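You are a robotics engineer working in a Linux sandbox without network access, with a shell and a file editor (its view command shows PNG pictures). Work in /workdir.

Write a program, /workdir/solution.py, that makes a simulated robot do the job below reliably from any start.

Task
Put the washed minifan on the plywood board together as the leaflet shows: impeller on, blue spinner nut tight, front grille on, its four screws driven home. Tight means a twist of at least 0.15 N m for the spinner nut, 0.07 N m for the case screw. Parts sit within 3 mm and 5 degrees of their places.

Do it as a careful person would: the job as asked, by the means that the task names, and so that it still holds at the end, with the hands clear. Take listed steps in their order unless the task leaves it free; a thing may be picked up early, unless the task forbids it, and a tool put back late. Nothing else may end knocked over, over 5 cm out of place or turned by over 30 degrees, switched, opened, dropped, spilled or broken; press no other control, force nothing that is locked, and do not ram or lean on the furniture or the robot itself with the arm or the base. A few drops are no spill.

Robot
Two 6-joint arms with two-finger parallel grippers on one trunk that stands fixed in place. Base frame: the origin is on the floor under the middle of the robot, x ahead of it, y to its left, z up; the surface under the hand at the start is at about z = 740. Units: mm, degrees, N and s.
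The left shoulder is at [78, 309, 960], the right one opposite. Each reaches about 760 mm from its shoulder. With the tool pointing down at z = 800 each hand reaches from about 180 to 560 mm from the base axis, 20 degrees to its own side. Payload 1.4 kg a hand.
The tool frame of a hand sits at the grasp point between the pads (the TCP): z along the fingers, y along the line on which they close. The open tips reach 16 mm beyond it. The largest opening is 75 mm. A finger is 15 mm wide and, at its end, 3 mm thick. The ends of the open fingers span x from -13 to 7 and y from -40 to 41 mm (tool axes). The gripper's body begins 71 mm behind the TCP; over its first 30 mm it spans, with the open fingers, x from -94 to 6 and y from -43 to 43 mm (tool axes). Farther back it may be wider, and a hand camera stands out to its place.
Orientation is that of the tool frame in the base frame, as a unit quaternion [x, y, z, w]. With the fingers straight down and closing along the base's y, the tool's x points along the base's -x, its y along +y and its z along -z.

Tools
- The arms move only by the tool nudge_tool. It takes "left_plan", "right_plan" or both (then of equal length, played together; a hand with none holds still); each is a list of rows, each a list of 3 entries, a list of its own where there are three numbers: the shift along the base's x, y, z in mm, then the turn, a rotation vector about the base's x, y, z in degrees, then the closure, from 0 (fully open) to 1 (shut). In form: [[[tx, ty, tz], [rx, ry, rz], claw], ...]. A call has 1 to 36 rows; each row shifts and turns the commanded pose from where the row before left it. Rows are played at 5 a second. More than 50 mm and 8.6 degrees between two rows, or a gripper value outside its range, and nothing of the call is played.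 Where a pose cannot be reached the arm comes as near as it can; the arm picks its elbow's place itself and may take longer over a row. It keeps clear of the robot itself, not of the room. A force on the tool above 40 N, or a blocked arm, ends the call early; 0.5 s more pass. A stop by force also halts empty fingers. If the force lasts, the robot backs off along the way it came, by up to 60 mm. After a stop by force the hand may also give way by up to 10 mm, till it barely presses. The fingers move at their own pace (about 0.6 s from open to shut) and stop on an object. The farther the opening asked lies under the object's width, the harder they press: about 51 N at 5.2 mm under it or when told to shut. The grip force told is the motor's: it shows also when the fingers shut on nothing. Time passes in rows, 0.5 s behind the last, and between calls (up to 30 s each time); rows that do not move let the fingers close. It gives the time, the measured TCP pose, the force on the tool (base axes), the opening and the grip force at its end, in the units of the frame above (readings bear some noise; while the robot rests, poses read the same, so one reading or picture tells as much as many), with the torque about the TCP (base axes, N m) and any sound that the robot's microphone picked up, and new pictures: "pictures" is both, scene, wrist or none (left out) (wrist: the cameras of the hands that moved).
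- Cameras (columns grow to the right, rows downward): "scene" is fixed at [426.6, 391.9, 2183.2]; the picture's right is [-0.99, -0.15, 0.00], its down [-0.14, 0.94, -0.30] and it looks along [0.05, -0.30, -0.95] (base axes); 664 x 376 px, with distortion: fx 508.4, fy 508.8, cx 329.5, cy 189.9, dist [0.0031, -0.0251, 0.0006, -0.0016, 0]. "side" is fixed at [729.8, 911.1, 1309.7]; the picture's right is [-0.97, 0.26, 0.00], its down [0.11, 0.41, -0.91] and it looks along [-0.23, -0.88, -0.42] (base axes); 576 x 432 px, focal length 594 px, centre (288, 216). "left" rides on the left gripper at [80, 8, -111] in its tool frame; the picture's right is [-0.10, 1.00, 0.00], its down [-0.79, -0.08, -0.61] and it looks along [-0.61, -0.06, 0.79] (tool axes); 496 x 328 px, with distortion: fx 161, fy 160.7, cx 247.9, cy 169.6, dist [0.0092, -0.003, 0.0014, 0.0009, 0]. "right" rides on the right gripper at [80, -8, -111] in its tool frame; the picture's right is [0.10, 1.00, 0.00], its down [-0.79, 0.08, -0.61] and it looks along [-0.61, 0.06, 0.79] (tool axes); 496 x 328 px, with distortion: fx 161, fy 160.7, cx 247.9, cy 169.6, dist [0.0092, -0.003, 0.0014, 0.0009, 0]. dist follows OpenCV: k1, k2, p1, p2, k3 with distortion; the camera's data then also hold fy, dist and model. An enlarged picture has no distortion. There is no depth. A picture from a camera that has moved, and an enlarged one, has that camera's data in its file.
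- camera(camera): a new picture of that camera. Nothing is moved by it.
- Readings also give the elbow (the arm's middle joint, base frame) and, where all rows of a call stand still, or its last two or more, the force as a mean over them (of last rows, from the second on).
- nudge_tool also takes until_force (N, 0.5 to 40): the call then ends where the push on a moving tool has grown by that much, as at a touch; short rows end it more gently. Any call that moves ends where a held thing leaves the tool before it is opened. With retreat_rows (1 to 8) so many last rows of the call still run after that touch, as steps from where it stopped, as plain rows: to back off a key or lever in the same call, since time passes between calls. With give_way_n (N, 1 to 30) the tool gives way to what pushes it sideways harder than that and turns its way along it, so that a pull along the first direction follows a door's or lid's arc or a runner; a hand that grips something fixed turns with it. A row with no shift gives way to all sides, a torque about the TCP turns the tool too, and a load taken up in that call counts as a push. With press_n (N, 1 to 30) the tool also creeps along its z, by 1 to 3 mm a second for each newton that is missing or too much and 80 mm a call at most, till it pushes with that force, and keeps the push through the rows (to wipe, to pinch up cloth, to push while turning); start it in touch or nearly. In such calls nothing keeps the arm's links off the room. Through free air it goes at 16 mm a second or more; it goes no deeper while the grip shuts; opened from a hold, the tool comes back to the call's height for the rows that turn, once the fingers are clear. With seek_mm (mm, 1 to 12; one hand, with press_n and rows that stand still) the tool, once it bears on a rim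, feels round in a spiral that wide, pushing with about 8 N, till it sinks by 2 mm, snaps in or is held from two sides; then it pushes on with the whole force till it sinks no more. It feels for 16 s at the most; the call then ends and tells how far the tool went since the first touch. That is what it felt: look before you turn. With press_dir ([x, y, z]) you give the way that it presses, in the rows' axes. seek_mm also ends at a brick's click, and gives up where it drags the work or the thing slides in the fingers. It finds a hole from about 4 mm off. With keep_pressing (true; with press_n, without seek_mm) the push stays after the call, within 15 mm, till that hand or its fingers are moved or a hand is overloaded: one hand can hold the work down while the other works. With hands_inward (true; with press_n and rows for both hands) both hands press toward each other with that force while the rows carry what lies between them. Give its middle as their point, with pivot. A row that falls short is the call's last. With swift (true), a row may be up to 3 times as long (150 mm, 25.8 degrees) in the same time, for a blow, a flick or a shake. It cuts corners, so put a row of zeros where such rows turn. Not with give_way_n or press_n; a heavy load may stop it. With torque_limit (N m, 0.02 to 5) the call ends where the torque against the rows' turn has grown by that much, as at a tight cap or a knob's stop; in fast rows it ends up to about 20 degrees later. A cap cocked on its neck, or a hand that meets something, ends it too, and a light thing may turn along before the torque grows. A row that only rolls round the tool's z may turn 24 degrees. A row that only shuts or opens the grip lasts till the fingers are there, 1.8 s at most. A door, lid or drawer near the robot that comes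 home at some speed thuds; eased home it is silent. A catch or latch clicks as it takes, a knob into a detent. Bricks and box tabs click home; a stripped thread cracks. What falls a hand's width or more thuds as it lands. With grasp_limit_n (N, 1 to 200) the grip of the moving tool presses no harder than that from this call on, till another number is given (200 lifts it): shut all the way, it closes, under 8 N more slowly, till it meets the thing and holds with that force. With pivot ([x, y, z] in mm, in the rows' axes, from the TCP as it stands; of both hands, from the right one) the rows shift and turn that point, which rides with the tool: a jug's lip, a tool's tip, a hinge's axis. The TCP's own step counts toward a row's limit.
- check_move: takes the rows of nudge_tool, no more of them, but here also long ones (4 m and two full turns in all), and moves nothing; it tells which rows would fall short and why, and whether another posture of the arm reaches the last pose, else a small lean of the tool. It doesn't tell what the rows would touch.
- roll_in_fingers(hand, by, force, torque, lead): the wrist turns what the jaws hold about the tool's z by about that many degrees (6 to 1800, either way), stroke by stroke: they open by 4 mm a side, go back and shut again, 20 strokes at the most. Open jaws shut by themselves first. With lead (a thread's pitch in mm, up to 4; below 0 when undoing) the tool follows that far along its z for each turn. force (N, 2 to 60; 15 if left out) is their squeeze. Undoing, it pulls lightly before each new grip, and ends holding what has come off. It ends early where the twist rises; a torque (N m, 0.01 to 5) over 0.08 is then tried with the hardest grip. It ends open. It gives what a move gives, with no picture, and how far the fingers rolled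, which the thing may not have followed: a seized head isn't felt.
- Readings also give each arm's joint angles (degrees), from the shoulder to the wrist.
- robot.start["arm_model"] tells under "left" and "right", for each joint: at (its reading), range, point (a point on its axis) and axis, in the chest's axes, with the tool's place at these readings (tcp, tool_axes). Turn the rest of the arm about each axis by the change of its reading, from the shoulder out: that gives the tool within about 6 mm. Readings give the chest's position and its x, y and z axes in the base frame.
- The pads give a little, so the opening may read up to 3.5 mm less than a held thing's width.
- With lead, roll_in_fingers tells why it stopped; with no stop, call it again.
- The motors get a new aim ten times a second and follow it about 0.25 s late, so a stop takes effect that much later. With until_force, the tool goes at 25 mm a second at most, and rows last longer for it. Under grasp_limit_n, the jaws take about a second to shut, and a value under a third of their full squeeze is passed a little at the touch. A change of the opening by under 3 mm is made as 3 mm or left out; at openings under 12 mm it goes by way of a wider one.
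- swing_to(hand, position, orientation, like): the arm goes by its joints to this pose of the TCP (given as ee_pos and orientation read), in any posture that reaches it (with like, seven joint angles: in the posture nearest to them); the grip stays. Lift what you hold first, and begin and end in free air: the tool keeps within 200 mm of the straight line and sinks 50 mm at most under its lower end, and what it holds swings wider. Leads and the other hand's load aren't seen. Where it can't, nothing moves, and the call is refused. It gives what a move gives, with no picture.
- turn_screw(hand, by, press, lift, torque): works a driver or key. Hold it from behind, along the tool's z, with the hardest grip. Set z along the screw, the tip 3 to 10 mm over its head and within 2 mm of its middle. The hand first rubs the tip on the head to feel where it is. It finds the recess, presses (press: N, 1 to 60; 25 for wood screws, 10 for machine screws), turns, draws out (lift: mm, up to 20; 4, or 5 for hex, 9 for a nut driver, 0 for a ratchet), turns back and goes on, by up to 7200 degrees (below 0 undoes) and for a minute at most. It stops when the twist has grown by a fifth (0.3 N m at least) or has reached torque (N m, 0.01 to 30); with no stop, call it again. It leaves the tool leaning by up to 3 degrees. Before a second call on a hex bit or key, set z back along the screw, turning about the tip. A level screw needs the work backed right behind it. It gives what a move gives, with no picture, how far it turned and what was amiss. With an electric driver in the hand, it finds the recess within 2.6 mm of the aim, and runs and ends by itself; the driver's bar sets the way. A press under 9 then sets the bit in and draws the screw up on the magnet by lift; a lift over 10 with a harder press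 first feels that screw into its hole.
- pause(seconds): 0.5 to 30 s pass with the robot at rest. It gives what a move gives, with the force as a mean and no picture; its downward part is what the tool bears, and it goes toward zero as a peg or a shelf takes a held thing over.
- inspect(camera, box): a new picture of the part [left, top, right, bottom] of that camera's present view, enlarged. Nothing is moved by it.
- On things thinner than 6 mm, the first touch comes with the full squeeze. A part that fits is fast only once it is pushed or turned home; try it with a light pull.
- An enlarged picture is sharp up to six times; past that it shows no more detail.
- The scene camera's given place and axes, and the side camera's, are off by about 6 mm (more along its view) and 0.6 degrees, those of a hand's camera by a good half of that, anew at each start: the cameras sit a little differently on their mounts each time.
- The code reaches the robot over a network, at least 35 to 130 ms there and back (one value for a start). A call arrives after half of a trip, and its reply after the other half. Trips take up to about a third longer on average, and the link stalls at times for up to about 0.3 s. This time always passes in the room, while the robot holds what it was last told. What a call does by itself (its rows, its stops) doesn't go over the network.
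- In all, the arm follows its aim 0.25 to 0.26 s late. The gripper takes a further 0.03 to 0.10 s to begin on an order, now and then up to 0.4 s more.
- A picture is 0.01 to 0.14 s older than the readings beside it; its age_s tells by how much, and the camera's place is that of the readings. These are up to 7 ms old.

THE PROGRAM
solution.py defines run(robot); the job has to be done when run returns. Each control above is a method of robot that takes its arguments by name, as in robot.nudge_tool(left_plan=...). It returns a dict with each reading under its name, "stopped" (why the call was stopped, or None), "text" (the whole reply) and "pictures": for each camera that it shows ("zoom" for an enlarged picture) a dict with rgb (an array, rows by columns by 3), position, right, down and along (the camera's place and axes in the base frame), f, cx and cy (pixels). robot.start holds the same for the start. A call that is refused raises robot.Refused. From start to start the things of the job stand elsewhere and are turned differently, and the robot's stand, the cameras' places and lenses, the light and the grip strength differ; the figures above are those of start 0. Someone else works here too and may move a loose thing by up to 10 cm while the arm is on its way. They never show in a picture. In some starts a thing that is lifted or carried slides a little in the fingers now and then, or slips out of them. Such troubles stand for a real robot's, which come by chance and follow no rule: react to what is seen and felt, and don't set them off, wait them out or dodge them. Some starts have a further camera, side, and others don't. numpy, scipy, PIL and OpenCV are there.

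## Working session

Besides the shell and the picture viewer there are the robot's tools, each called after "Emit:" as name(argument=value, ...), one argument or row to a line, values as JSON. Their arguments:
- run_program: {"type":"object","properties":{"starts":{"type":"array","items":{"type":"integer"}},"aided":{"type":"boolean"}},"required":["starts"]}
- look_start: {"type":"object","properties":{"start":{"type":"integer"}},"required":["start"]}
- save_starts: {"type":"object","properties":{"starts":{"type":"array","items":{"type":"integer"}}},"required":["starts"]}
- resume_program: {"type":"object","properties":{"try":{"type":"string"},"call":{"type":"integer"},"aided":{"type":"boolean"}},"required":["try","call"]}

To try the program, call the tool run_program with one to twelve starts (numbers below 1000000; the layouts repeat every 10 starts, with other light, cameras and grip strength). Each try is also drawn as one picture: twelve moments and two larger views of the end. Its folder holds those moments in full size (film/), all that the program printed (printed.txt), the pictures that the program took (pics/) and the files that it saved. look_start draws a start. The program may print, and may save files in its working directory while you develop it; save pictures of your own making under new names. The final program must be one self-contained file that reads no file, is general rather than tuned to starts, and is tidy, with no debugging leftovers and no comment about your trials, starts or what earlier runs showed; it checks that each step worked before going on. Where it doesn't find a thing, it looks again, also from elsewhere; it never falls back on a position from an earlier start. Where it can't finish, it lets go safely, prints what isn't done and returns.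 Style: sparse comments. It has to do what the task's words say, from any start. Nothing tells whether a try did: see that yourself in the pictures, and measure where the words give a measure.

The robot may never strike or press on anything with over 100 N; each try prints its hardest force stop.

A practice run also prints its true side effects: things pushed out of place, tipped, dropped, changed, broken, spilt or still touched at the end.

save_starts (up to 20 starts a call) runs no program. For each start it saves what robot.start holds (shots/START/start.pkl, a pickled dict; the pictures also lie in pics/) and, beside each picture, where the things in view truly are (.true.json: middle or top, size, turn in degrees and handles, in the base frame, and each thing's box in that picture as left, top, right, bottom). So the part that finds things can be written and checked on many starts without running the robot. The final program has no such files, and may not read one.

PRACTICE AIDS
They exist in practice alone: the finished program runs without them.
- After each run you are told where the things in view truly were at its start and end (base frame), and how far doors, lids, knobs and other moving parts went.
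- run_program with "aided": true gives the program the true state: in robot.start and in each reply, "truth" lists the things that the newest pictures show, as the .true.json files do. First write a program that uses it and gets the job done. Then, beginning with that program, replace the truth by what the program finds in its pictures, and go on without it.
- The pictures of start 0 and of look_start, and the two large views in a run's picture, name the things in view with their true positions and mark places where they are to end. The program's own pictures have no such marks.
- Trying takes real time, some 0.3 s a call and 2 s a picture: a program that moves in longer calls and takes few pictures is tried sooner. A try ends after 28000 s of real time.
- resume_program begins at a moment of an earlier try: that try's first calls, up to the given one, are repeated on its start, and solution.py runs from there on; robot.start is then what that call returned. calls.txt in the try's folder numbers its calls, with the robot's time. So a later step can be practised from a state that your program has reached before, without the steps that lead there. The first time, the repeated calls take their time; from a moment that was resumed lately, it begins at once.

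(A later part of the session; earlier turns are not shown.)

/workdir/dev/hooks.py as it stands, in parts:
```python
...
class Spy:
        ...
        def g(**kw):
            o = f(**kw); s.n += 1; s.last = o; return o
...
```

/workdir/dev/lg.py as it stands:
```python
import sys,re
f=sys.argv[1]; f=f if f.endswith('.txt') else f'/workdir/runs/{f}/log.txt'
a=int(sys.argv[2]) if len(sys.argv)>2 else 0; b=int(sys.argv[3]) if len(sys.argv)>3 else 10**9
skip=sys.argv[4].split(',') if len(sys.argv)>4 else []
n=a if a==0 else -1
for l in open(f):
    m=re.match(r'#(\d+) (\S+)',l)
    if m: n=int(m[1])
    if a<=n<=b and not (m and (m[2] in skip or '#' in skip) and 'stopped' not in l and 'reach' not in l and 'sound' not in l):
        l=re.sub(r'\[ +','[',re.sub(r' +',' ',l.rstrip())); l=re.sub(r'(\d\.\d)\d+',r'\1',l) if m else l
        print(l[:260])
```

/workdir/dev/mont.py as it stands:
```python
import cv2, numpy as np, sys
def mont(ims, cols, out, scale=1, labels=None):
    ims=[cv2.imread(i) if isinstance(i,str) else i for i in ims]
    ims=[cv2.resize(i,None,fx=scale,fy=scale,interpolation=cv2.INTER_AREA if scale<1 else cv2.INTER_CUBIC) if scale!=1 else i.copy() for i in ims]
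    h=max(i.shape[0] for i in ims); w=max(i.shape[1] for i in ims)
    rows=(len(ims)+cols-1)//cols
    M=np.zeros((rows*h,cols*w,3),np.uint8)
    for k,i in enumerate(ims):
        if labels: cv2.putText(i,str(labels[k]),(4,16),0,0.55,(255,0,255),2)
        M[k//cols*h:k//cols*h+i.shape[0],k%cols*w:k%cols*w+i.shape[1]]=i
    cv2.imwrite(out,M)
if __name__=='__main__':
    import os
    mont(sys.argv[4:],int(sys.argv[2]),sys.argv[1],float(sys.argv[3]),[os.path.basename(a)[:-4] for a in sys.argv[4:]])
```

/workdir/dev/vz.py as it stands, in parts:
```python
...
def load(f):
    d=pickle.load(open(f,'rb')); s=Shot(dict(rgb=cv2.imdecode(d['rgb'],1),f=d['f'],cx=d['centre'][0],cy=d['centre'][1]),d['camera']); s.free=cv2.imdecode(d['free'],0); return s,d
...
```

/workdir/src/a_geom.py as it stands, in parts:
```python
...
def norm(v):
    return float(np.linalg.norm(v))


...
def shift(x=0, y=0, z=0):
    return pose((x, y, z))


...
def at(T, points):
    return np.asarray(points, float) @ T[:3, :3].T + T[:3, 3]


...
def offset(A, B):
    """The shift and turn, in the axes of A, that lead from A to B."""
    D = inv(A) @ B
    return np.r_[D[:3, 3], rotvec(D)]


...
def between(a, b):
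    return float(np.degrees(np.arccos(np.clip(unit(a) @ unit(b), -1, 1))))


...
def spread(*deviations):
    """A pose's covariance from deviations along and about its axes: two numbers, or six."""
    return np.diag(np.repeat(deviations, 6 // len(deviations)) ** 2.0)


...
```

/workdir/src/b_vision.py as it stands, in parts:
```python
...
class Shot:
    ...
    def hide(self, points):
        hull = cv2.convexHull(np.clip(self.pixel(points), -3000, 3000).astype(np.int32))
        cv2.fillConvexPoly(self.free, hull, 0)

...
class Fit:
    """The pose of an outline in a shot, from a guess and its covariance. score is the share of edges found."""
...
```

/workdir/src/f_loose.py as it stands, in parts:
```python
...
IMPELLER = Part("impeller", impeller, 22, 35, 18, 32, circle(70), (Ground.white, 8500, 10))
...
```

```bash
cd /workdir && for s in 0 3 7 8; do echo "== $s"; python3 dev/lg.py 025_start$s 43 100 settle,travel,relax,let_go | cut -c1-170 | head -34; tail -2 runs/025_start$s/printed.txt; done
```

```text
== 0
CHECKPOINT ready 44
 f018_impeller score 0.92 n 80 off [8.36 13.41 0.28 -0.04 0.21 -0. ] 0.2s
 f019_impeller score 0.87 n 80 off [0.22 0.73 0.63 -0.1 0.05 0. ] 0.1s
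#54 take t87.1 r at [212.8 73.5 -52.7 ] err [1.9 -0.0 -1.0] [-0.0 -0.0 -0.2] F [-0.6 -0.2 1. ] M [-0.0, 0.0, 0.0] gap 55.8 0.0
 f020_impeller score 0.82 n 80 off [-0.13 -0.12 0.38 -0.08 0.03 -0. ] 0.1s
#57 take t89.8 r at [213.6 72.4 -51.8] err [0.5 0.2 -0.1] [0.3 -0.0 0.2] F [-1.1 0.3 -0.3] M [0.0, 0.0, -0.0] gap 30.2 34.4
#58 take t91.3 r at [213.7 71.7 -28.8] err [-0.5 0.4 -1.9] [-0.1 0.2 0.1 ] F [0.8 0.6 -0.9] M [0.0, 0.0, 0.0] gap 30.2 34.5
 f021_impeller score 0.79 n 48 off [-0.33 0.46 -0.99 -0.56 -0.84 -0. ] 0.1s
 f022_cage score 0.71 n 293 off [0.51 -1.83 -0.68 -0.1 -0.07 0.09] 0.3s
#67 set_on t103.7 r at [0.9 -1.4 23.7] err [-0.5 -0.3 0.3] [0.1 0.0 0.3] F [1.3 0.2 -1. ] M [0.0, -0.0, 0.0] gap 30.2 34.3
#68 put_impeller t106.9 r at [1.4 -2.1 -5.1] err [-1.3 -0.1 7.4] [0.2 -0. 0.3] F [1.3 0.6 11.7] M [0.0, -0.0, -0.0] gap 29.9 33.6
 f023_cage score 0.84 n 324 off [-0.32 -0.87 -0.2 -0.02 -0.14 0.2 ] 0.6s
 f024_impeller score 0.79 n 80 off [0.52 -0.13 3.03 0.02 0. -0. ] 0.1s
 f025_impeller score 0.66 n 80 off [-2.26 -19.84 1.53 -0.06 -0.02 -0. ] 0.1s
 f026_impeller score 0.53 n 80 off [-2.63 -2.29 0.25 -0.25 -0.07 -0. ] 0.1s
 f027_impeller score 0.67 n 80 off [-9.25 -22.26 1.15 0.12 0.03 0. ] 0.1s
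 f028_impeller score 0.48 n 80 off [1.78 -6.2 -0.81 -0.06 0.24 0. ] 0.1s
    raise Failed(f"the {part.name} was not found")
<run_path>.Failed: the impeller was not found
== 3
CHECKPOINT ready 44
 f021_impeller score 0.92 n 80 off [8.48 1.46 0.5 -0.08 0.09 0. ] 0.1s
 f022_impeller score 0.87 n 80 off [-0.56 0.61 0.09 -0.06 -0. 0. ] 0.1s
#54 take t96.1 r at [211.3 71.9 -51.5] err [1.5 -0.8 0.3] [0.0 -0.1 -0.0] F [0.7 -0.1 1.1] M [-0.0, 0.0, -0.0] gap 56.0 0.1
 f023_impeller score 0.77 n 80 off [0.99 1.88 1.51 -0.45 -0.12 0. ] 0.1s
 f024_impeller score 0.85 n 80 off [-0.01 0.35 -0.33 0.06 -0.09 0. ] 0.1s
#59 take t99.7 r at [207.6 70.4 -48.6] err [0.4 0.7 1.8] [-0.3 -0.2 0.1] F [4.1 0.6 2.2] M [0.0, 0.1, 0.0] gap 30.4 35.2
#60 take t101.5 r at [208.1 68.8 -24.5] err [-1.5 -0.4 -0.9] [-0.0 0.2 -0. ] F [-0.3 0. -0.3] M [0.0, -0.0, 0.0] gap 30.4 35.9
 f025_impeller score 0.86 n 50 off [-1.22 0.41 -2.02 0.2 0.1 -0. ] 0.1s
 f026_cage score 0.56 n 277 off [-0.05 -1.03 -0.29 -0.03 0.04 0.06] 0.2s
#69 set_on t112.9 r at [-0.4 -2.4 26.2] err [-2.0 0.9 -0.1 ] [0.0 0.4 0.1] F [2.6 3.5 -0.3] M [0.0, 0.0, 0.0] gap 30.4 35.9
#70 put_impeller t116.3 r at [-0.0 -3.9 -3.1] err [-3.5 0.5 6.4] [0.2 0.4 0.1] F [1.6 0.4 11.9] M [-0.0, 0.0, -0.0] gap 30.4 35.5
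 f027_cage score 0.86 n 315 off [-2.03 -1.41 -0.12 -0.02 -0.19 0.11] 0.6s
 f028_impeller score 0.80 n 80 off [0.19 0.01 3.16 -0.04 0.04 -0. ] 0.1s
 f029_impeller score 0.42 n 80 off [7.66 -3.19 2.21 -0.03 -0. -0. ] 0.1s
 f030_impeller score 0.29 n 80 off [12.8 -30.19 -0.36 0.14 0.12 0. ] 0.1s
    raise Failed(f"the {part.name} was not found")
<run_path>.Failed: the impeller was not found
== 7
CHECKPOINT ready 43
 f018_impeller score 0.91 n 80 off [11.11 2.04 2.2 -0.04 0.13 -0. ] 0.2s
 f019_impeller score 0.90 n 80 off [-0.93 -0.81 0.12 -0.07 -0.02 -0. ] 0.2s
#53 take t86.5 r at [211.6 70.3 -48.6] err [-0.1 -0.5 1.4] [-0.0 -0.1 -0.0] F [-0.1 -0.6 0.8] M [-0.0, 0.0, 0.0] gap 56.4 0.0
 f020_impeller score 0.83 n 80 off [0.21 0.34 -0.32 -0.1 0.03 -0. ] 0.1s
#56 take t89.1 r at [210.6 71.3 -49.9] err [1.0 0.2 0.0] [0.0 -0.4 -0.0] F [4.6 -1. 3.9] M [0.0, 0.0, -0.0] gap 30.0 32.2
#57 take t90.9 r at [211.2 71.8 -29.0] err [0.4 -0.6 -4.0] [-0.1 0.4 -0.0] F [0.1 0.6 -1.1] M [0.0, -0.0, -0.0] gap 30.0 31.9
 f021_impeller score 0.83 n 48 off [-0.3 0.11 -0.5 -0.22 0.43 0. ] 0.1s
 f022_cage score 0.54 n 277 off [-2.88 -8.35 3.35 0.32 0.1 0.48] 0.3s
#65 set_on t101.6 r at [1.9 -0. 35.6] err [1.4 -0.5 10.5] [0.6 -0.7 -0.0] F [-2.9 -3.2 15.2] M [0.0, 0.1, 0.0] gap 30.0 32.1
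#66 set_on t103.8 r at [-0.5 -2.0 58.2] err [1.4 1.2 -2.4] [0.1 -0.4 0.1] F [-4.3 -1.5 -0.6] M [0.0, 0.0, 0.0] gap 30.0 32.5
 f023_impeller score 0.86 n 48 off [0.01 -0.01 0.09 -0.05 -0.15 -0. ] 0.1s
 f024_cage score 0.55 n 273 off [-2.76 -8.38 2.55 0.31 -0.12 0.5 ] 0.2s
#73 set_on t110.3 r at [1.1 -0.9 36.0] err [0.7 0.3 11.1] [0.1 -0.3 -0.1] F [-0.3 -0.2 18. ] M [0.0, 0.0, 0.0] gap 29.8 32.3
#74 set_on t112.5 r at [2.1 -0.8 55.8] err [-0.5 -0.0 -3.3] [-0.3 0.4 -0.3] F [-2.5 -0.3 -1.2] M [0.0, -0.0, 0.0] gap 29.8 31.9
 f025_impeller score 0.87 n 48 off [-0.01 0.1 0.06 0.14 -0.13 -0. ] 0.1s
 f026_cage score 0.58 n 276 off [-1.65 -6.7 2.2 0.42 0.03 0.51] 0.2s
#79 set_on t117.5 r at [1.3 1.5 36.2] err [1.5 -1.2 11.1] [0.2 -1.0 -0.1] F [0.9 -1.3 17.2] M [0.0, 0.0, 0.0] gap 29.8 32.1
#80 set_on t119.6 r at [1.8 -0.9 58.4] err [1.3 -1.0 -1.8 ] [-0.3 -0.3 0.2] F [-2.1 -2.4 -0.8] M [-0.0, 0.0, 0.0] gap 29.8 32.0
 f027_impeller score 0.84 n 48 off [-0.13 -0.05 -0.02 -0.06 0.33 0. ] 0.1s
 f028_cage score 0.56 n 277 off [-2.49 -7.64 2.61 0.31 -0.04 0.55] 0.3s
#86 set_on t125.3 r at [3.0 -1.7 35.2] err [0.7 -0.7 10.2] [0.2 -0.7 -0.0] F [-0.2 -1.6 16.8] M [0.0, 0.0, 0.0] gap 29.8 31.8
#87 set_on t127.4 r at [0.7 -2.8 59.6] err [0.3 0.1 -0.9 ] [-0.2 -0.3 -0.0] F [-3. -0.2 -0.8] M [-0.0, -0.0, -0.0] gap 29.8 31.9
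    raise Failed(f"the {self.part.name} does not go into its place")
<run_path>.Failed: the impeller does not go into its place
== 8
CHECKPOINT ready 43
 f018_impeller score 0.96 n 80 off [8.28 13.53 0.44 0.09 0.13 -0. ] 0.1s
 f019_impeller score 0.86 n 80 off [-0.47 0.62 0.87 0. -0.06 0. ] 0.1s
#53 take t87.9 r at [217.2 71.5 -50.3] err [-0.3 -0.3 0.7] [0.0 0.1 -0.2] F [-0.3 0.2 0.6] M [0.0, 0.0, -0.0] gap 55.8 0.0
 f020_impeller score 0.80 n 80 off [-0.43 -0.09 -0.1 -0.01 0.03 -0. ] 0.1s
#55 take t89.7 r at [217.4 71.0 -50.7] err [-0.8 -0.1 0.3] [0.0 0.1 -0.2] F [-0.4 -1.2 1.5] M [-0.0, 0.0, 0.0] gap 29.8 31.4
#56 take t91.5 r at [218.1 70. -27.6] err [-1.1 0.3 -1.8] [0.1 0.1 0.0] F [-0.1 -0.2 -1.3] M [0.0, -0.0, 0.0] gap 29.8 31.1
 f021_impeller score 0.81 n 50 off [0.16 -0.69 0.67 -0.65 0.3 -0. ] 0.1s
 f022_cage score 0.67 n 285 off [-0.93 -0.28 -0.76 -0.03 -0.03 -0.77] 0.2s
#65 set_on t104.4 r at [4.5 -1.6 25.2] err [-1.2 -0.4 1.0] [-0.0 0.1 0.1] F [0.3 0.6 0.4] M [0.0, 0.0, 0.0] gap 29.8 31.5
#66 put_impeller t107.8 r at [5.0 -1.5 -3.9] err [-1.6 -1.1 8.0] [-0.1 0.1 0.0] F [-1.7 -1.1 9.1] M [0.0, -0.1, 0.0] gap 29.8 31.0
 f023_cage score 0.87 n 327 off [1.98 1.2 1.32 0.05 -0.09 -0.06] 0.6s
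 f024_impeller score 0.79 n 80 off [-0.83 -1.74 2.76 -0. -0.04 0. ] 0.1s
 f025_impeller score 0.57 n 80 off [-25.37 -24.89 -2.09 0.28 0.05 0. ] 0.1s
 f026_impeller score 0.46 n 80 off [-6.79 1.56 -5.35 0.02 0.07 0. ] 0.1s
 f027_impeller score 0.54 n 80 off [28.87 -22.46 3.86 0.06 0.11 0. ] 0.1s
    raise Failed(f"the {part.name} was not found")
<run_path>.Failed: the impeller was not found
```

```bash
cd /workdir && cat > dev/t41.py <<'E'
exec(open('/workdir/dev/vz.py').read())
import re
for s in range(10):
    fs=sorted(glob.glob(f'runs/025_start{s}/f*.pkl'))
    for a,b in zip(fs,fs[1:]):
        if 'cage' in a and ('impeller' in b or 'nut' in b):
            shot,d=load(b); _,c=load(a)
            if norm(c['camera'][:3,3]-d['camera'][:3,3])<8 and d['meta']['gap']>45 and abs(d['doubt'][2,2]-16)<.1:
                m=globals()[d['model']]; f=Fit(shot,m,d['guess'],spread(.4,.4,6,.5,.5,.1),6); g=Fit(shot,m,d['guess']@shift(z=-8),spread(.4,.4,6,.5,.5,.1),6)
                print(s,'SITS',b[-17:-4],'%.2f'%f.score,offset(d['guess'],f.pose)[:3],offset(d['guess'],g.pose)[:3],'ang %.0f'%between(d['guess'][:3,3]-shot.camera[:3,3],-Z))
        if 'impeller' in a and 'cage' in b:
            shot,d=load(b); _,c=load(a)
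            if d['meta']['gap']<35:
                shot.hide(at(c['pose'],IMPELLER.hull)); f=Fit(shot,cage,d['guess'],d['doubt'],6)
                print(s,'HOVER',b[-13:-4],'%.2f -> %.2f n %d'%(d['score'],f.score,f.count),offset(d['guess'],d['pose'])[:3],offset(d['guess'],f.pose))
E
python3 dev/t41.py
```

```text
0 HOVER f022_cage 0.71 -> 0.81 n 212 [ 0.51 -1.83 -0.68] [ 0.51 -1.84 -0.65 -0.12 -0.06  0.11]
0 SITS f024_impeller 0.77 [-0.25  0.1   1.3 ] [-0.28  0.11  1.22] ang 26
1 HOVER f022_cage 0.69 -> 0.75 n 228 [-1.13 -0.11  1.94] [-1.13 -0.11  1.92  0.23  0.19  0.02]
1 SITS f024_impeller 0.73 [-0.27 -0.01  1.62] [-0.34 -0.    1.42] ang 31
1 SITS art1/f037_nut 0.89 [-0.41 -0.16  0.79] [-0.42 -0.15  0.76] ang 39
2 HOVER f024_cage 0.63 -> 0.85 n 166 [-1.23 -1.11 -0.08] [-1.24 -1.11 -0.06  0.06 -0.14  0.21]
2 SITS f026_impeller 0.70 [0.08 0.38 2.76] [0.06 0.44 2.6 ] ang 31
3 HOVER f026_cage 0.56 -> 0.68 n 197 [-0.05 -1.03 -0.29] [-0.05 -1.03 -0.35 -0.1  -0.02  0.07]
3 SITS f028_impeller 0.75 [-0.08  0.29  2.47] [-0.1   0.33  2.38] ang 31
4 HOVER f019_cage 0.63 -> 0.74 n 190 [-0.84  1.97 -1.02] [-0.86  1.96 -0.99  0.02  0.1  -0.01]
4 SITS f021_impeller 0.80 [-0.2   0.02  1.67] [-0.24  0.02  1.6 ] ang 30
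5 HOVER f028_cage 0.75 -> 0.85 n 216 [-4.95 -4.46  3.06] [-4.95 -4.45  2.97  0.46  0.42  1.08]
5 SITS f030_impeller 0.80 [-0.18 -0.14  0.77] [-0.21 -0.13  0.7 ] ang 30
6 HOVER f022_cage 0.55 -> 0.71 n 186 [-0.38  1.64 -0.41] [-0.37  1.64 -0.36 -0.01 -0.09 -0.03]
6 SITS f024_impeller 0.82 [-0.42 -0.07  2.33] [-0.45 -0.05  2.26] ang 31
7 HOVER f022_cage 0.54 -> 0.76 n 181 [-2.88 -8.35  3.35] [-2.88 -8.37  3.22  0.19 -0.03  0.51]
7 HOVER f024_cage 0.55 -> 0.74 n 182 [-2.76 -8.38  2.55] [-2.77 -8.38  2.48  0.26 -0.16  0.52]
7 HOVER f026_cage 0.58 -> 0.66 n 213 [-1.65 -6.7   2.2 ] [-1.64 -6.7   2.18  0.36 -0.01  0.52]
7 HOVER f028_cage 0.56 -> 0.68 n 201 [-2.49 -7.64  2.61] [-2.49 -7.63  2.59  0.27 -0.05  0.57]
8 HOVER f022_cage 0.67 -> 0.79 n 193 [-0.93 -0.28 -0.76] [-0.93 -0.28 -0.77 -0.06 -0.03 -0.76]
8 SITS f024_impeller 0.72 [-0.56 -1.23  2.64] [-0.6  -1.23  2.56] ang 31
9 HOVER f023_cage 0.53 -> 0.64 n 205 [-0.72  4.93  0.03] [-0.73  4.92  0.07  0.01 -0.09  0.05]
9 SITS f025_impeller 0.71 [-0.42  0.14  2.06] [-0.46  0.17  1.93] ang 31
```

```bash
cd /workdir && cat > dev/t42.py <<'E'
exec(open('/workdir/dev/vz.py').read())
for s in (5,7,9,0):
    for f in sorted(glob.glob(f'runs/025_start{s}/f*.pkl')):
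        if not any(k in f for k in('cage','holders')): continue
        d=pickle.load(open(f,'rb')); m=d['meta']
        if d['score']<.52 or d['doubt'][0,0]>400: continue
        print(s,f[-16:-4].split('/')[-1],m['side'][0],'%.2f'%d['score'],'q',m['joints'].round(),'off',offset(d['guess'],d['pose']).round(1),'sd',np.sqrt(d['doubt'].diagonal())[:3].round(1),'bias',m['bias'].round(1))
E
python3 dev/t42.py | sed 's/  */ /g'; grep -h "^again\|^board" runs/025_start[579]/log.txt
```

```text
5 f014_cage r 0.87 q [ 34. 41. 53. 52. -19. 36.] off [ 6.8 2.8 -1.6 -0.3 0.1 -0.4] sd [8.5 7.1 4.8] bias [ 0. 0.3 0.3 4.2 -1.9 -2.2 -0. 0.1 0. ]
5 f015_cage r 0.84 q [ 18. 46. 43. 61. 19. -31.] off [-1.8 -5.4 0.3 0.5 -0.6 0.8] sd [2.2 2.9 2.9] bias [ 0.5 -0. -0.1 5.3 -2.7 -1.3 -1.3 -1.2 1.1]
5 f016_cage r 0.87 q [ 26. -7. 114. 24. 1. 3.] off [-5. 4.1 -2.1 -0.5 -0.3 -0.3] sd [2.7 1.9 3.3] bias [ 0.3 0.6 0. 4.3 -2.1 -1.6 0.6 0.2 2.3]
5 f017_holders r 0.73 q [32. 23. 97. 45. 2. 4.] off [ 1.4 -0.6 -0.7 0. -0.3 0. ] sd [1.9 1.9 1.7] bias [ 0.2 0.6 -0. 4.1 -1.9 -2. -3.9 1. 2.1]
5 f018_holders r 0.79 q [ 35. 29. 105. 26. 2. 0.] off [ 1.4 -2. -0.2 -0.1 -0.4 -0. ] sd [2.2 1.9 1.8] bias [ 0.2 0.6 -0. 4.1 -1.9 -2. -3.9 1. 2.1]
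5 f019_cage r 0.85 q [28. 31. 63. 61. 1. 3.] off [-1. 6.6 -1.9 -0.1 -0.3 -0.8] sd [12.3 13.3 1.7] bias [ 0.2 0.6 -0. 4.1 -1.9 -2. -3.9 1. 2.1]
5 f022_cage l 0.88 q [-47. 45. 50. 58. 20. -32.] off [-0.6 0.2 1.2 -0. -0.1 -0.1] sd [2.3 3. 3.2] bias [ 0. -0.2 -0.2 -1.9 0. -0.1 -0.1 0.1 1.1]
5 f023_cage l 0.86 q [-40. -1. 110. 28. 1. -1.] off [-0.8 0.2 -2.8 -0.2 0.1 0.2] sd [1.8 2.1 3. ] bias [ 0.1 0. 0. -2.3 -0.1 -0.1 0.4 -0.1 0.9]
5 f028_cage r 0.75 q [26. 64. 22. 77. 2. 2.] off [-4.9 -4.5 3.1 0.5 0.5 1. ] sd [2.2 2.7 2.6] bias [ 0.4 0.6 0.1 4. -1.8 -2. -5. 1.2 3.2]
5 f029_cage r 0.85 q [28. 38. 58. 59. 1. 3.] off [ 2.4 -1.7 -0.7 -0. -0.3 -0.4] sd [1.8 1.7 1.6] bias [-0. 1. -0.1 4.1 -1.6 -2.1 -5.6 3.8 3.4]
5 f035_cage l 0.69 q [-45. 65. 34. 54. 30. -42.] off [ 1.9 -1.1 2. 0.2 0. -0.1] sd [1.7 2. 1.8] bias [ 0.1 0.6 0. -3. -0.1 -0.1 -0.1 -0.1 1.9]
7 f008_cage r 0.90 q [ 37. 48. 44. 62. -19. 34.] off [ 5.5 0.4 1.8 -0.7 -0. 0.2] sd [5.8 5.1 5. ] bias [ 0. -0.1 -0.2 -2.7 -1.2 -1.6 -0. -0. 3.7]
7 f009_cage r 0.82 q [ 20. 45. 50. 59. 23. -32.] off [-0.4 -0. -0.5 0.4 -0.1 0.1] sd [1.9 2. 2.5] bias [ 0. 0. -0.3 -2.9 -2.3 -0.4 0.2 0.2 0.9]
7 f010_cage r 0.87 q [ 28. 1. 108. 29. 3. -1.] off [ 0.3 0.9 -0.5 -0. 0. -0.1] sd [1.9 2. 2.5] bias [-0.1 0.2 -0.2 -2.9 -2.3 -0. 0.2 0.6 1.9]
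7 f011_holders r 0.76 q [17. 34. 83. 56. 2. 0.] off [ 2.8 0.2 -1.6 0.2 -0.2 -0.1] sd [1.8 2. 1.7] bias [-0.1 0.4 -0. -3.2 -2.2 -0.1 0.5 0.9 2.2]
7 f012_holders r 0.87 q [ 20. 33. 101. 34. 2. -0.] off [ 1.3 -0.3 -1. 0.3 -0.2 -0. ] sd [2. 2.3 1.7] bias [-0.1 0.4 -0. -3.2 -2.2 -0.1 0.5 0.9 2.2]
7 f013_cage r 0.87 q [28. 41. 49. 72. 2. -1.] off [-3.3 -1.2 -0.7 -0.1 -0.2 1.1] sd [12.9 13.6 1.6] bias [-0.1 0.4 -0. -3.2 -2.2 -0.1 0.5 0.9 2.2]
7 f016_cage l 0.89 q [-47. 44. 48. 63. 19. -32.] off [-2.6 0.9 0.8 -0.4 0.3 0.1] sd [2.9 2. 2.8] bias [ 0.2 0. 0.1 0.3 -0.8 -2. 0.3 0. 1.4]
7 f017_cage l 0.83 q [-40. -8. 116. 26. 2. 1.] off [-1.7 2.3 0.1 -0.1 -0.1 0.3] sd [1.8 1.9 3.1] bias [ 0.1 0.8 0.1 -0.8 -0.7 -2.6 0. 0.2 1.4]
7 f022_cage r 0.54 q [27. 62. 29. 76. 3. -1.] off [-2.9 -8.4 3.3 0.3 0.1 0.5] sd [ 3.4 10.8 4.1] bias [-0.2 0.3 -0. -3.2 -2.2 -0.1 0.3 0.3 2.4]
7 f024_cage r 0.55 q [27. 62. 28. 76. 3. -1.] off [-2.8 -8.4 2.5 0.3 -0.1 0.5] sd [ 3. 10. 3.8] bias [-0.2 0.3 -0. -3.2 -2.2 -0.1 0.3 0.3 2.4]
7 f026_cage r 0.58 q [27. 65. 24. 79. 3. -1.] off [-1.6 -6.7 2.2 0.4 0. 0.5] sd [2.6 7.7 3. ] bias [-0.2 0.3 -0. -3.2 -2.2 -0.1 0.3 0.3 2.4]
7 f028_cage r 0.56 q [27. 63. 26. 77. 2. -1.] off [-2.5 -7.6 2.6 0.3 -0. 0.6] sd [2.6 9.1 3.4] bias [-0.2 0.3 -0. -3.2 -2.2 -0.1 0.3 0.3 2.4]
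9 f008_cage r 0.88 q [ 38. 59. 27. 61. -24. 32.] off [ 1.1 -7.7 4.4 0.4 -0.1 0.1] sd [8.4 6.5 5.3] bias [-0. 0. -0. -0.2 0.5 0.6 0. -0. 3.9]
9 f009_cage r 0.82 q [ 22. 54. 37. 56. 20. -29.] off [3.9 0.3 1.6 1.1 0.6 0.1] sd [2.2 3.3 3.7] bias [ 0.3 -0.2 -0.5 0. 2.2 -1.2 -1.6 -1.4 -1.2]
9 f010_cage r 0.87 q [30. 10. 99. 27. -1. -1.] off [-0.9 1. -1.1 -0.1 0. 0.1] sd [2. 1.9 2.6] bias [-0.4 -0.1 -1.2 1.1 1.3 0.3 -4.1 2.1 0.7]
9 f011_holders r 0.77 q [19. 45. 64. 61. -2. 1.] off [ 2.1 0.5 -1.1 0.2 -0.2 -0.1] sd [1.7 1.9 1.7] bias [-0.2 0.1 -0.8 0.5 1.3 0.2 -5.6 1.9 1.5]
9 f012_holders r 0.88 q [21. 42. 86. 38. -2. 1.] off [ 0.1 1. -0.5 0.3 -0.2 0.1] sd [1.9 2.1 1.7] bias [-0.2 0.1 -0.8 0.5 1.3 0.2 -5.6 1.9 1.5]
9 f013_cage r 0.87 q [28. 42. 48. 71. -1. -0.] off [-2.6 -4.1 -1.1 -0.1 -0.2 1.2] sd [12.8 12.6 1.7] bias [-0.2 0.1 -0.8 0.5 1.3 0.2 -5.6 1.9 1.5]
9 f016_cage l 0.88 q [-46. 53. 30. 74. 18. -35.] off [-0.2 5.8 3.6 1.4 -0.9 0.2] sd [3.5 8.6 4.2] bias [-0.2 -0.2 -0.2 -2.1 -0.5 1.8 -0.4 0.3 0.4]
9 f017_cage l 0.85 q [-40. -4. 112. 28. 4. -6.] off [-0.5 2.4 1.6 0.1 0.1 0.3] sd [1.8 1.9 3.1] bias [-0.2 0.6 -0.2 -2.2 -1.8 4.4 -0.4 1.5 2.2]
9 f023_cage r 0.53 q [28. 66. 20. 80. -1. -0.] off [-0.7 4.9 0. -0. -0.1 0.1] sd [2.5 2.5 2.9] bias [-0.2 0.1 -0.8 0.5 1.4 0.2 -5.9 1.3 2.1]
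9 f024_cage r 0.85 q [28. 48. 46. 67. -1. 0.] off [-0.6 -0.3 0.5 -0. -0.2 0. ] sd [1.7 1.7 1.6] bias [-0.2 0.1 -0.8 0.5 1.4 0.2 -5.9 1.3 2.1]
9 f030_cage l 0.74 q [-44. 64. 36. 55. 32. -47.] off [-0.3 -1.7 0.2 -0.2 0.1 -0. ] sd [1.9 1.8 2.3] bias [-0.3 0.2 0.6 -2.5 -2. 4.4 -1. 2.5 2. ]
9 f032_cage l 0.75 q [-44. 65. 33. 56. 33. -48.] off [-0.4 0.9 0.3 -0.1 -0.1 0.1] sd [1.7 1.7 1.7] bias [-0.3 0.2 0.6 -2.6 -2. 4.2 -2.9 1.9 2.7]
9 f034_cage l 0.75 q [-44. 64. 36. 54. 32. -47.] off [-2.3 -0. 0.5 -0. 0.1 0.2] sd [1.6 1.6 1.6] bias [-0.4 0.2 0.7 -2.7 -1.9 4.2 -2. 2.3 2.5]
9 f036_cage l 0.75 q [-44. 64. 35. 55. 32. -47.] off [ 1.4 -0.7 -0.2 -0.1 0. -0.1] sd [1.6 1.6 1.6] bias [-0.5 0.2 0.6 -2.7 -1.9 4.2 -1.8 2.4 2.7]
0 f008_cage r 0.84 q [ 32. 45. 49. 58. -19. 35.] off [ 0.4 -3.3 2. 0.2 1. -0.2] sd [5.5 6. 4.5] bias [ 0. -0. -0. -0.4 -1.6 -2. -0. 0. 0.7]
0 f009_cage r 0.84 q [ 18. 51. 34. 69. 17. -28.] off [ 1.9 -3.2 -3.5 -0.1 -1.5 0.3] sd [2.1 2. 2.3] bias [-0. 0. -0.1 0.1 -0.7 -3.6 -0.1 0. 1.4]
0 f010_cage r 0.86 q [ 26. -1. 108. 28. -1. 6.] off [-0.6 -0.7 -1.5 -0.2 -0.1 0. ] sd [2.1 1.8 2.7] bias [-0. -0.1 0.3 -0.9 0.7 -5.8 0.8 0.2 0.8]
0 f011_holders r 0.74 q [32. 27. 92. 51. -1. 7.] off [ 1.2 -1.9 -0.4 -0. -0.3 0.1] sd [2. 1.9 1.6] bias [-0.1 0.2 0.4 -1.4 0.6 -5.8 1.3 -0.3 1.3]
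0 f012_holders r 0.81 q [ 35. 33. 100. 33. 0. 3.] off [ 1.2 -2.4 0.2 -0. -0.4 0. ] sd [2.4 1.9 1.7] bias [-0.1 0.2 0.4 -1.4 0.6 -5.8 1.3 -0.3 1.3]
0 f013_cage r 0.83 q [27. 36. 57. 68. -1. 7.] off [ 1.6 4.6 -0.5 -0.1 -0.3 -1.1] sd [12.7 13.4 1.6] bias [-0.1 0.2 0.4 -1.4 0.6 -5.8 1.3 -0.3 1.3]
0 f016_cage l 0.82 q [-48. 43. 53. 56. 19. -33.] off [ 1.4 0.6 0.7 -0.1 -0.4 -0. ] sd [2.2 2.6 2.8] bias [ 0.1 -0.1 -0.1 -0.3 1.7 0.2 -0.1 0.2 1.6]
0 f017_cage l 0.83 q [-41. -2. 110. 27. -1. -1.] off [-1.3 0.7 -3.1 -0. 0.2 0.3] sd [1.8 2. 3.1] bias [ 0.1 -0.7 0.2 0.1 1.8 0.1 -0.4 -0. 0.4]
0 f022_cage r 0.71 q [25. 60. 31. 77. 0. 5.] off [ 0.5 -1.8 -0.7 -0.1 -0.1 0.1] sd [1.8 1.8 1.7] bias [ 0.1 0.2 0.4 -1.4 0.6 -5.8 1.2 -0. 1.4]
0 f023_cage r 0.84 q [27. 58. 23. 84. -1. 6.] off [-0.3 -0.9 -0.2 -0. -0.1 0.2] sd [1.8 1.7 1.7] bias [ 0. 0. 0.4 -1.3 0.7 -5.8 1.2 -0.2 1.4]
board [606.73 -52.55 840.8 ] -139.57598784661968 [ 0.2   0.62 -0.04  4.14 -1.86 -2.02 -3.92  0.99  2.06] ([607.0, -56.0, 780.0], -139.0)
again [ 20. -10.   0.] [517.46 -73.34 840.88] -137.93192245191756 ([519.0, -76.0, 780.0], -138.0)
board [521.56 -78.15 840.84] -138.20888961180785 [ 0.09  0.62  0.02 -2.97 -0.14 -0.12 -0.09 -0.08  1.9 ]
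board [587.87  -7.87 840.98] -101.88412119757334 [-0.13  0.36 -0.04 -3.25 -2.22 -0.08  0.46  0.89  2.22] ([581.0, -10.0, 780.0], -101.0)
again [  0. -10.   0.] [518.89 -53.44 841.01] -103.08824947225429 ([512.0, -54.0, 780.0], -103.0)
board [517.31 -56.33 840.98] -103.23535930722554 [ 0.05  0.76  0.65 -1.35 -0.97 -2.26 -0.2  -0.03  1.61]
board [619.55  18.87 840.92] -98.60128127941871 [-0.17  0.1  -0.84  0.55  1.29  0.21 -5.55  1.89  1.47] ([626.0, 14.0, 780.0], -99.0)
again [0. 0. 0.] [515.01 -60.64 840.83] -100.59351621982523 ([523.0, -63.0, 780.0], -101.0)
board [519.85 -64.94 840.74] -102.64151800459041 [-0.31  0.19  0.58 -2.55 -1.98  4.44 -0.98  2.52  2.01]
```

```bash
cd /workdir && grep -h "^#" runs/019_start2/log.txt | tail -22 | sed 's/  */ /g' | cut -c1-220; grep -h "^#2[12]" runs/025_start1/log.txt | grep run_nut | tail -9 | sed 's/  */ /g;s/.*F/F/' | cut -c1-80; grep -il crack runs/*/log.txt
```

```text
#216 run t353.4 l at [-0.74 0.18 8.95] err [ 0.86 -4.29 -0.42] [-1.25 0.1 0.4 ] F [-2. 0.7 -0.5] M [-0.04, 0.02, 0.0] gap 37.9 0.1 
#217 run t355.2 l at [-1.07 -1.17 8.7 ] err [ 2.08 -0.75 -0.67] [ 0.13 -0.41 0.05] F [ 0.2 0.1 -0.1] M [-0.02, 0.03, -0.07] gap 37.9 0.1 
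#218 run t356.6 l at [-0.47 -0.82 8.23] err [ 2.58 -1.25 -1.17] [ 0.09 -0.89 0.38] F [ 1.8 -0.5 2.9] M [-0.12, 0.01, -0.01] gap 26.2 30.4 
#219 run t361.2 l at [-1.69 0.61 8.46] err [ 1.06 -3.28 -0.67] [-1.32 -0.02 0.25] F [-3.7 0. -0.8] M [-0.04, -0.12, 0.02] gap 26.2 30.6 
#220 run t362.3 l at [-4.49 1.39 7.76] err [ 1.16 -0.38 -1.37] [-0.65 -0.11 0.44] F [-0.5 0.8 0.5] M [-0.06, 0.01, -0.01] gap 38.1 0.0 
#221 run t364.2 l at [-1.33 -0.51 7.91] err [ 2.68 -0.35 -1.22] [ 0.35 -0.74 0.2 ] F [-4. 3.9 -0.4] M [-0.04, 0.02, -0.01] gap 38.1 0.0 
#222 run t365.4 l at [-0.61 -0.07 8.04] err [ 3.28 -0.95 -1.12] [-0. -0.9 0.25] F [-1.7 1.4 0. ] M [0.08, 0.03, 0.0] gap 27.0 31.1 
#223 run t369.8 l at [-0.64 -0.3 9.11] err [0. 0. 0.] [-0. 0. 0.] F [ 4.2 -1.8 3.1] M [0.0, 0.05, -0.08] gap 26.9 30.4 stopped in row 12 (left hand): the torque grew by the amount asked; the commanded pose is now the mea
#224 run t371.0 l at [-0.67 -0.4 8.8 ] err [-0.1 0. -0.3] [ 0.07 0.05 -0.17] F [ 1.5 -0.6 2.9] M [-0.04, -0.01, -0.05] gap 26.7 35.0 
#226 run t372.3 l at [-1.46 -0.18 8.43] err [ 0.62 -3.61 -0.42] [-0.8 0.29 0.48] F [-2.3 1. 0.4] M [-0.1, 0.15, 0.01] gap 26.7 35.0 
#227 run t373.5 l at [-1.7 -0.11 8.48] err [ 0.48 -3.4 -0.37] [-0.93 0.26 0.56] F [ 2. -2.4 2.4] M [-0.01, 0.05, -0.01] gap 26.7 34.7 
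#228 run t374.8 l at [-1.63 -0.11 8.53] err [ 0.33 -3.48 -0.33] [-0.74 0.29 0.81] F [-3.4 1.3 0.5] M [0.04, -0.11, 0.09] gap 26.7 34.2 
#229 run t376.0 l at [-1.48 -0.13 8.36] err [ 0.19 -3.65 -0.49] [-0.67 0.28 0.57] F [-1.8 -0.5 0.4] M [0.05, -0.05, 0.09] gap 26.5 34.0 
#230 run t377.2 l at [-1.75 -0.24 8.39] err [-0.15 -3.42 -0.45] [-0.6 0.46 0.45] F [-4.2 0.5 0.8] M [-0.03, -0.04, 0.06] gap 26.4 32.4 
#231 run t378.4 l at [-1.62 -0.36 8.46] err [-0.38 -3.58 -0.41] [-0.63 0.14 0.7 ] F [-3.4 0. 0. ] M [0.02, -0.03, 0.06] gap 26.2 31.5 
#232 run t379.6 l at [-1.71 -0.53 8.31] err [-0.71 -3.53 -0.57] [-0.95 0.09 0.97] F [-2.5 -0.9 0.2] M [0.08, 0.2, 0.07] gap 26.2 32.5 
#233 run t380.9 l at [-1.56 -0.62 8.73] err [-0.94 -3.68 -0.13] [-0.82 0.39 0.99] F [ 0.1 -2.8 0.5] M [0.13, 0.02, 0.17] gap 26.2 32.1 
#234 run t382.1 l at [-1.4 -0.72 8.66] err [-1.17 -3.82 -0.19] [-0.58 0.35 1.07] F [-2.4 0.1 -1.3] M [0.02, 0.15, 0.11] gap 26.2 31.9 
#235 run t383.3 l at [-1.47 -0.88 8.71] err [-1.49 -3.75 -0.16] [-0.58 0.36 1.64] F [-2. -0.7 -0.3] M [0.06, 0.23, 0.2] gap 26.2 32.0 
#236 run t384.5 l at [-1.69 -0.7 8.62] err [-1.53 -3.45 -0.23] [-0.34 0.55 1.32] F [-3.1 -1.1 -2.4] M [-0.14, -0.1, 0.32] gap 26.2 31.3 
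#237 run t385.7 l at [-1.72 -1.07 9.01] err [ 0.93 -3.89 -2.75] [-0.7 -0.17 1.3 ] F [ 2.1 -2.2 -1.5] M [0.07, 0.32, 0.17] gap 26.0 30.8 
#238 run t386.9 l at [-3.01 -1.88 8.79] err [ 2.78 -4.77 -2.24] [-1.29 -0.57 1.37] F [-1.7 -1.2 -3.7] M [0.0, 0.23, 0.15] gap 26.0 30.3 
F [-1.3 1.4 -0.3] M [0.0, -0.02, 0.01] gap 26.9 31.2 
F [-2. 1.6 -2.1] M [0.05, -0.03, -0.09] gap 26.9 31.6 stopped in row 4 (left han
F [-4. 2.3 2.1] M [-0.02, -0.03, 0.14] gap 26.9 31.5 
F [-2.1 0.8 2.8] M [0.02, 0.04, 0.2] gap 26.9 30.3 
F [-1.1 0. 2.1] M [-0.02, 0.02, 0.09] gap 26.2 33.3 
F [-1.2 -0.2 2.3] M [0.08, -0.14, 0.19] gap 26.2 32.3 
F [ 0.1 -1.6 0.1] M [0.06, -0.1, 0.26] gap 26.2 32.9 
F [-1.9 -1.1 0.1] M [0.04, -0.05, 0.27] gap 26.2 32.9 
F [-3.8 2.2 0.8] M [-0.08, -0.11, 0.32] gap 26.2 33.2 
```

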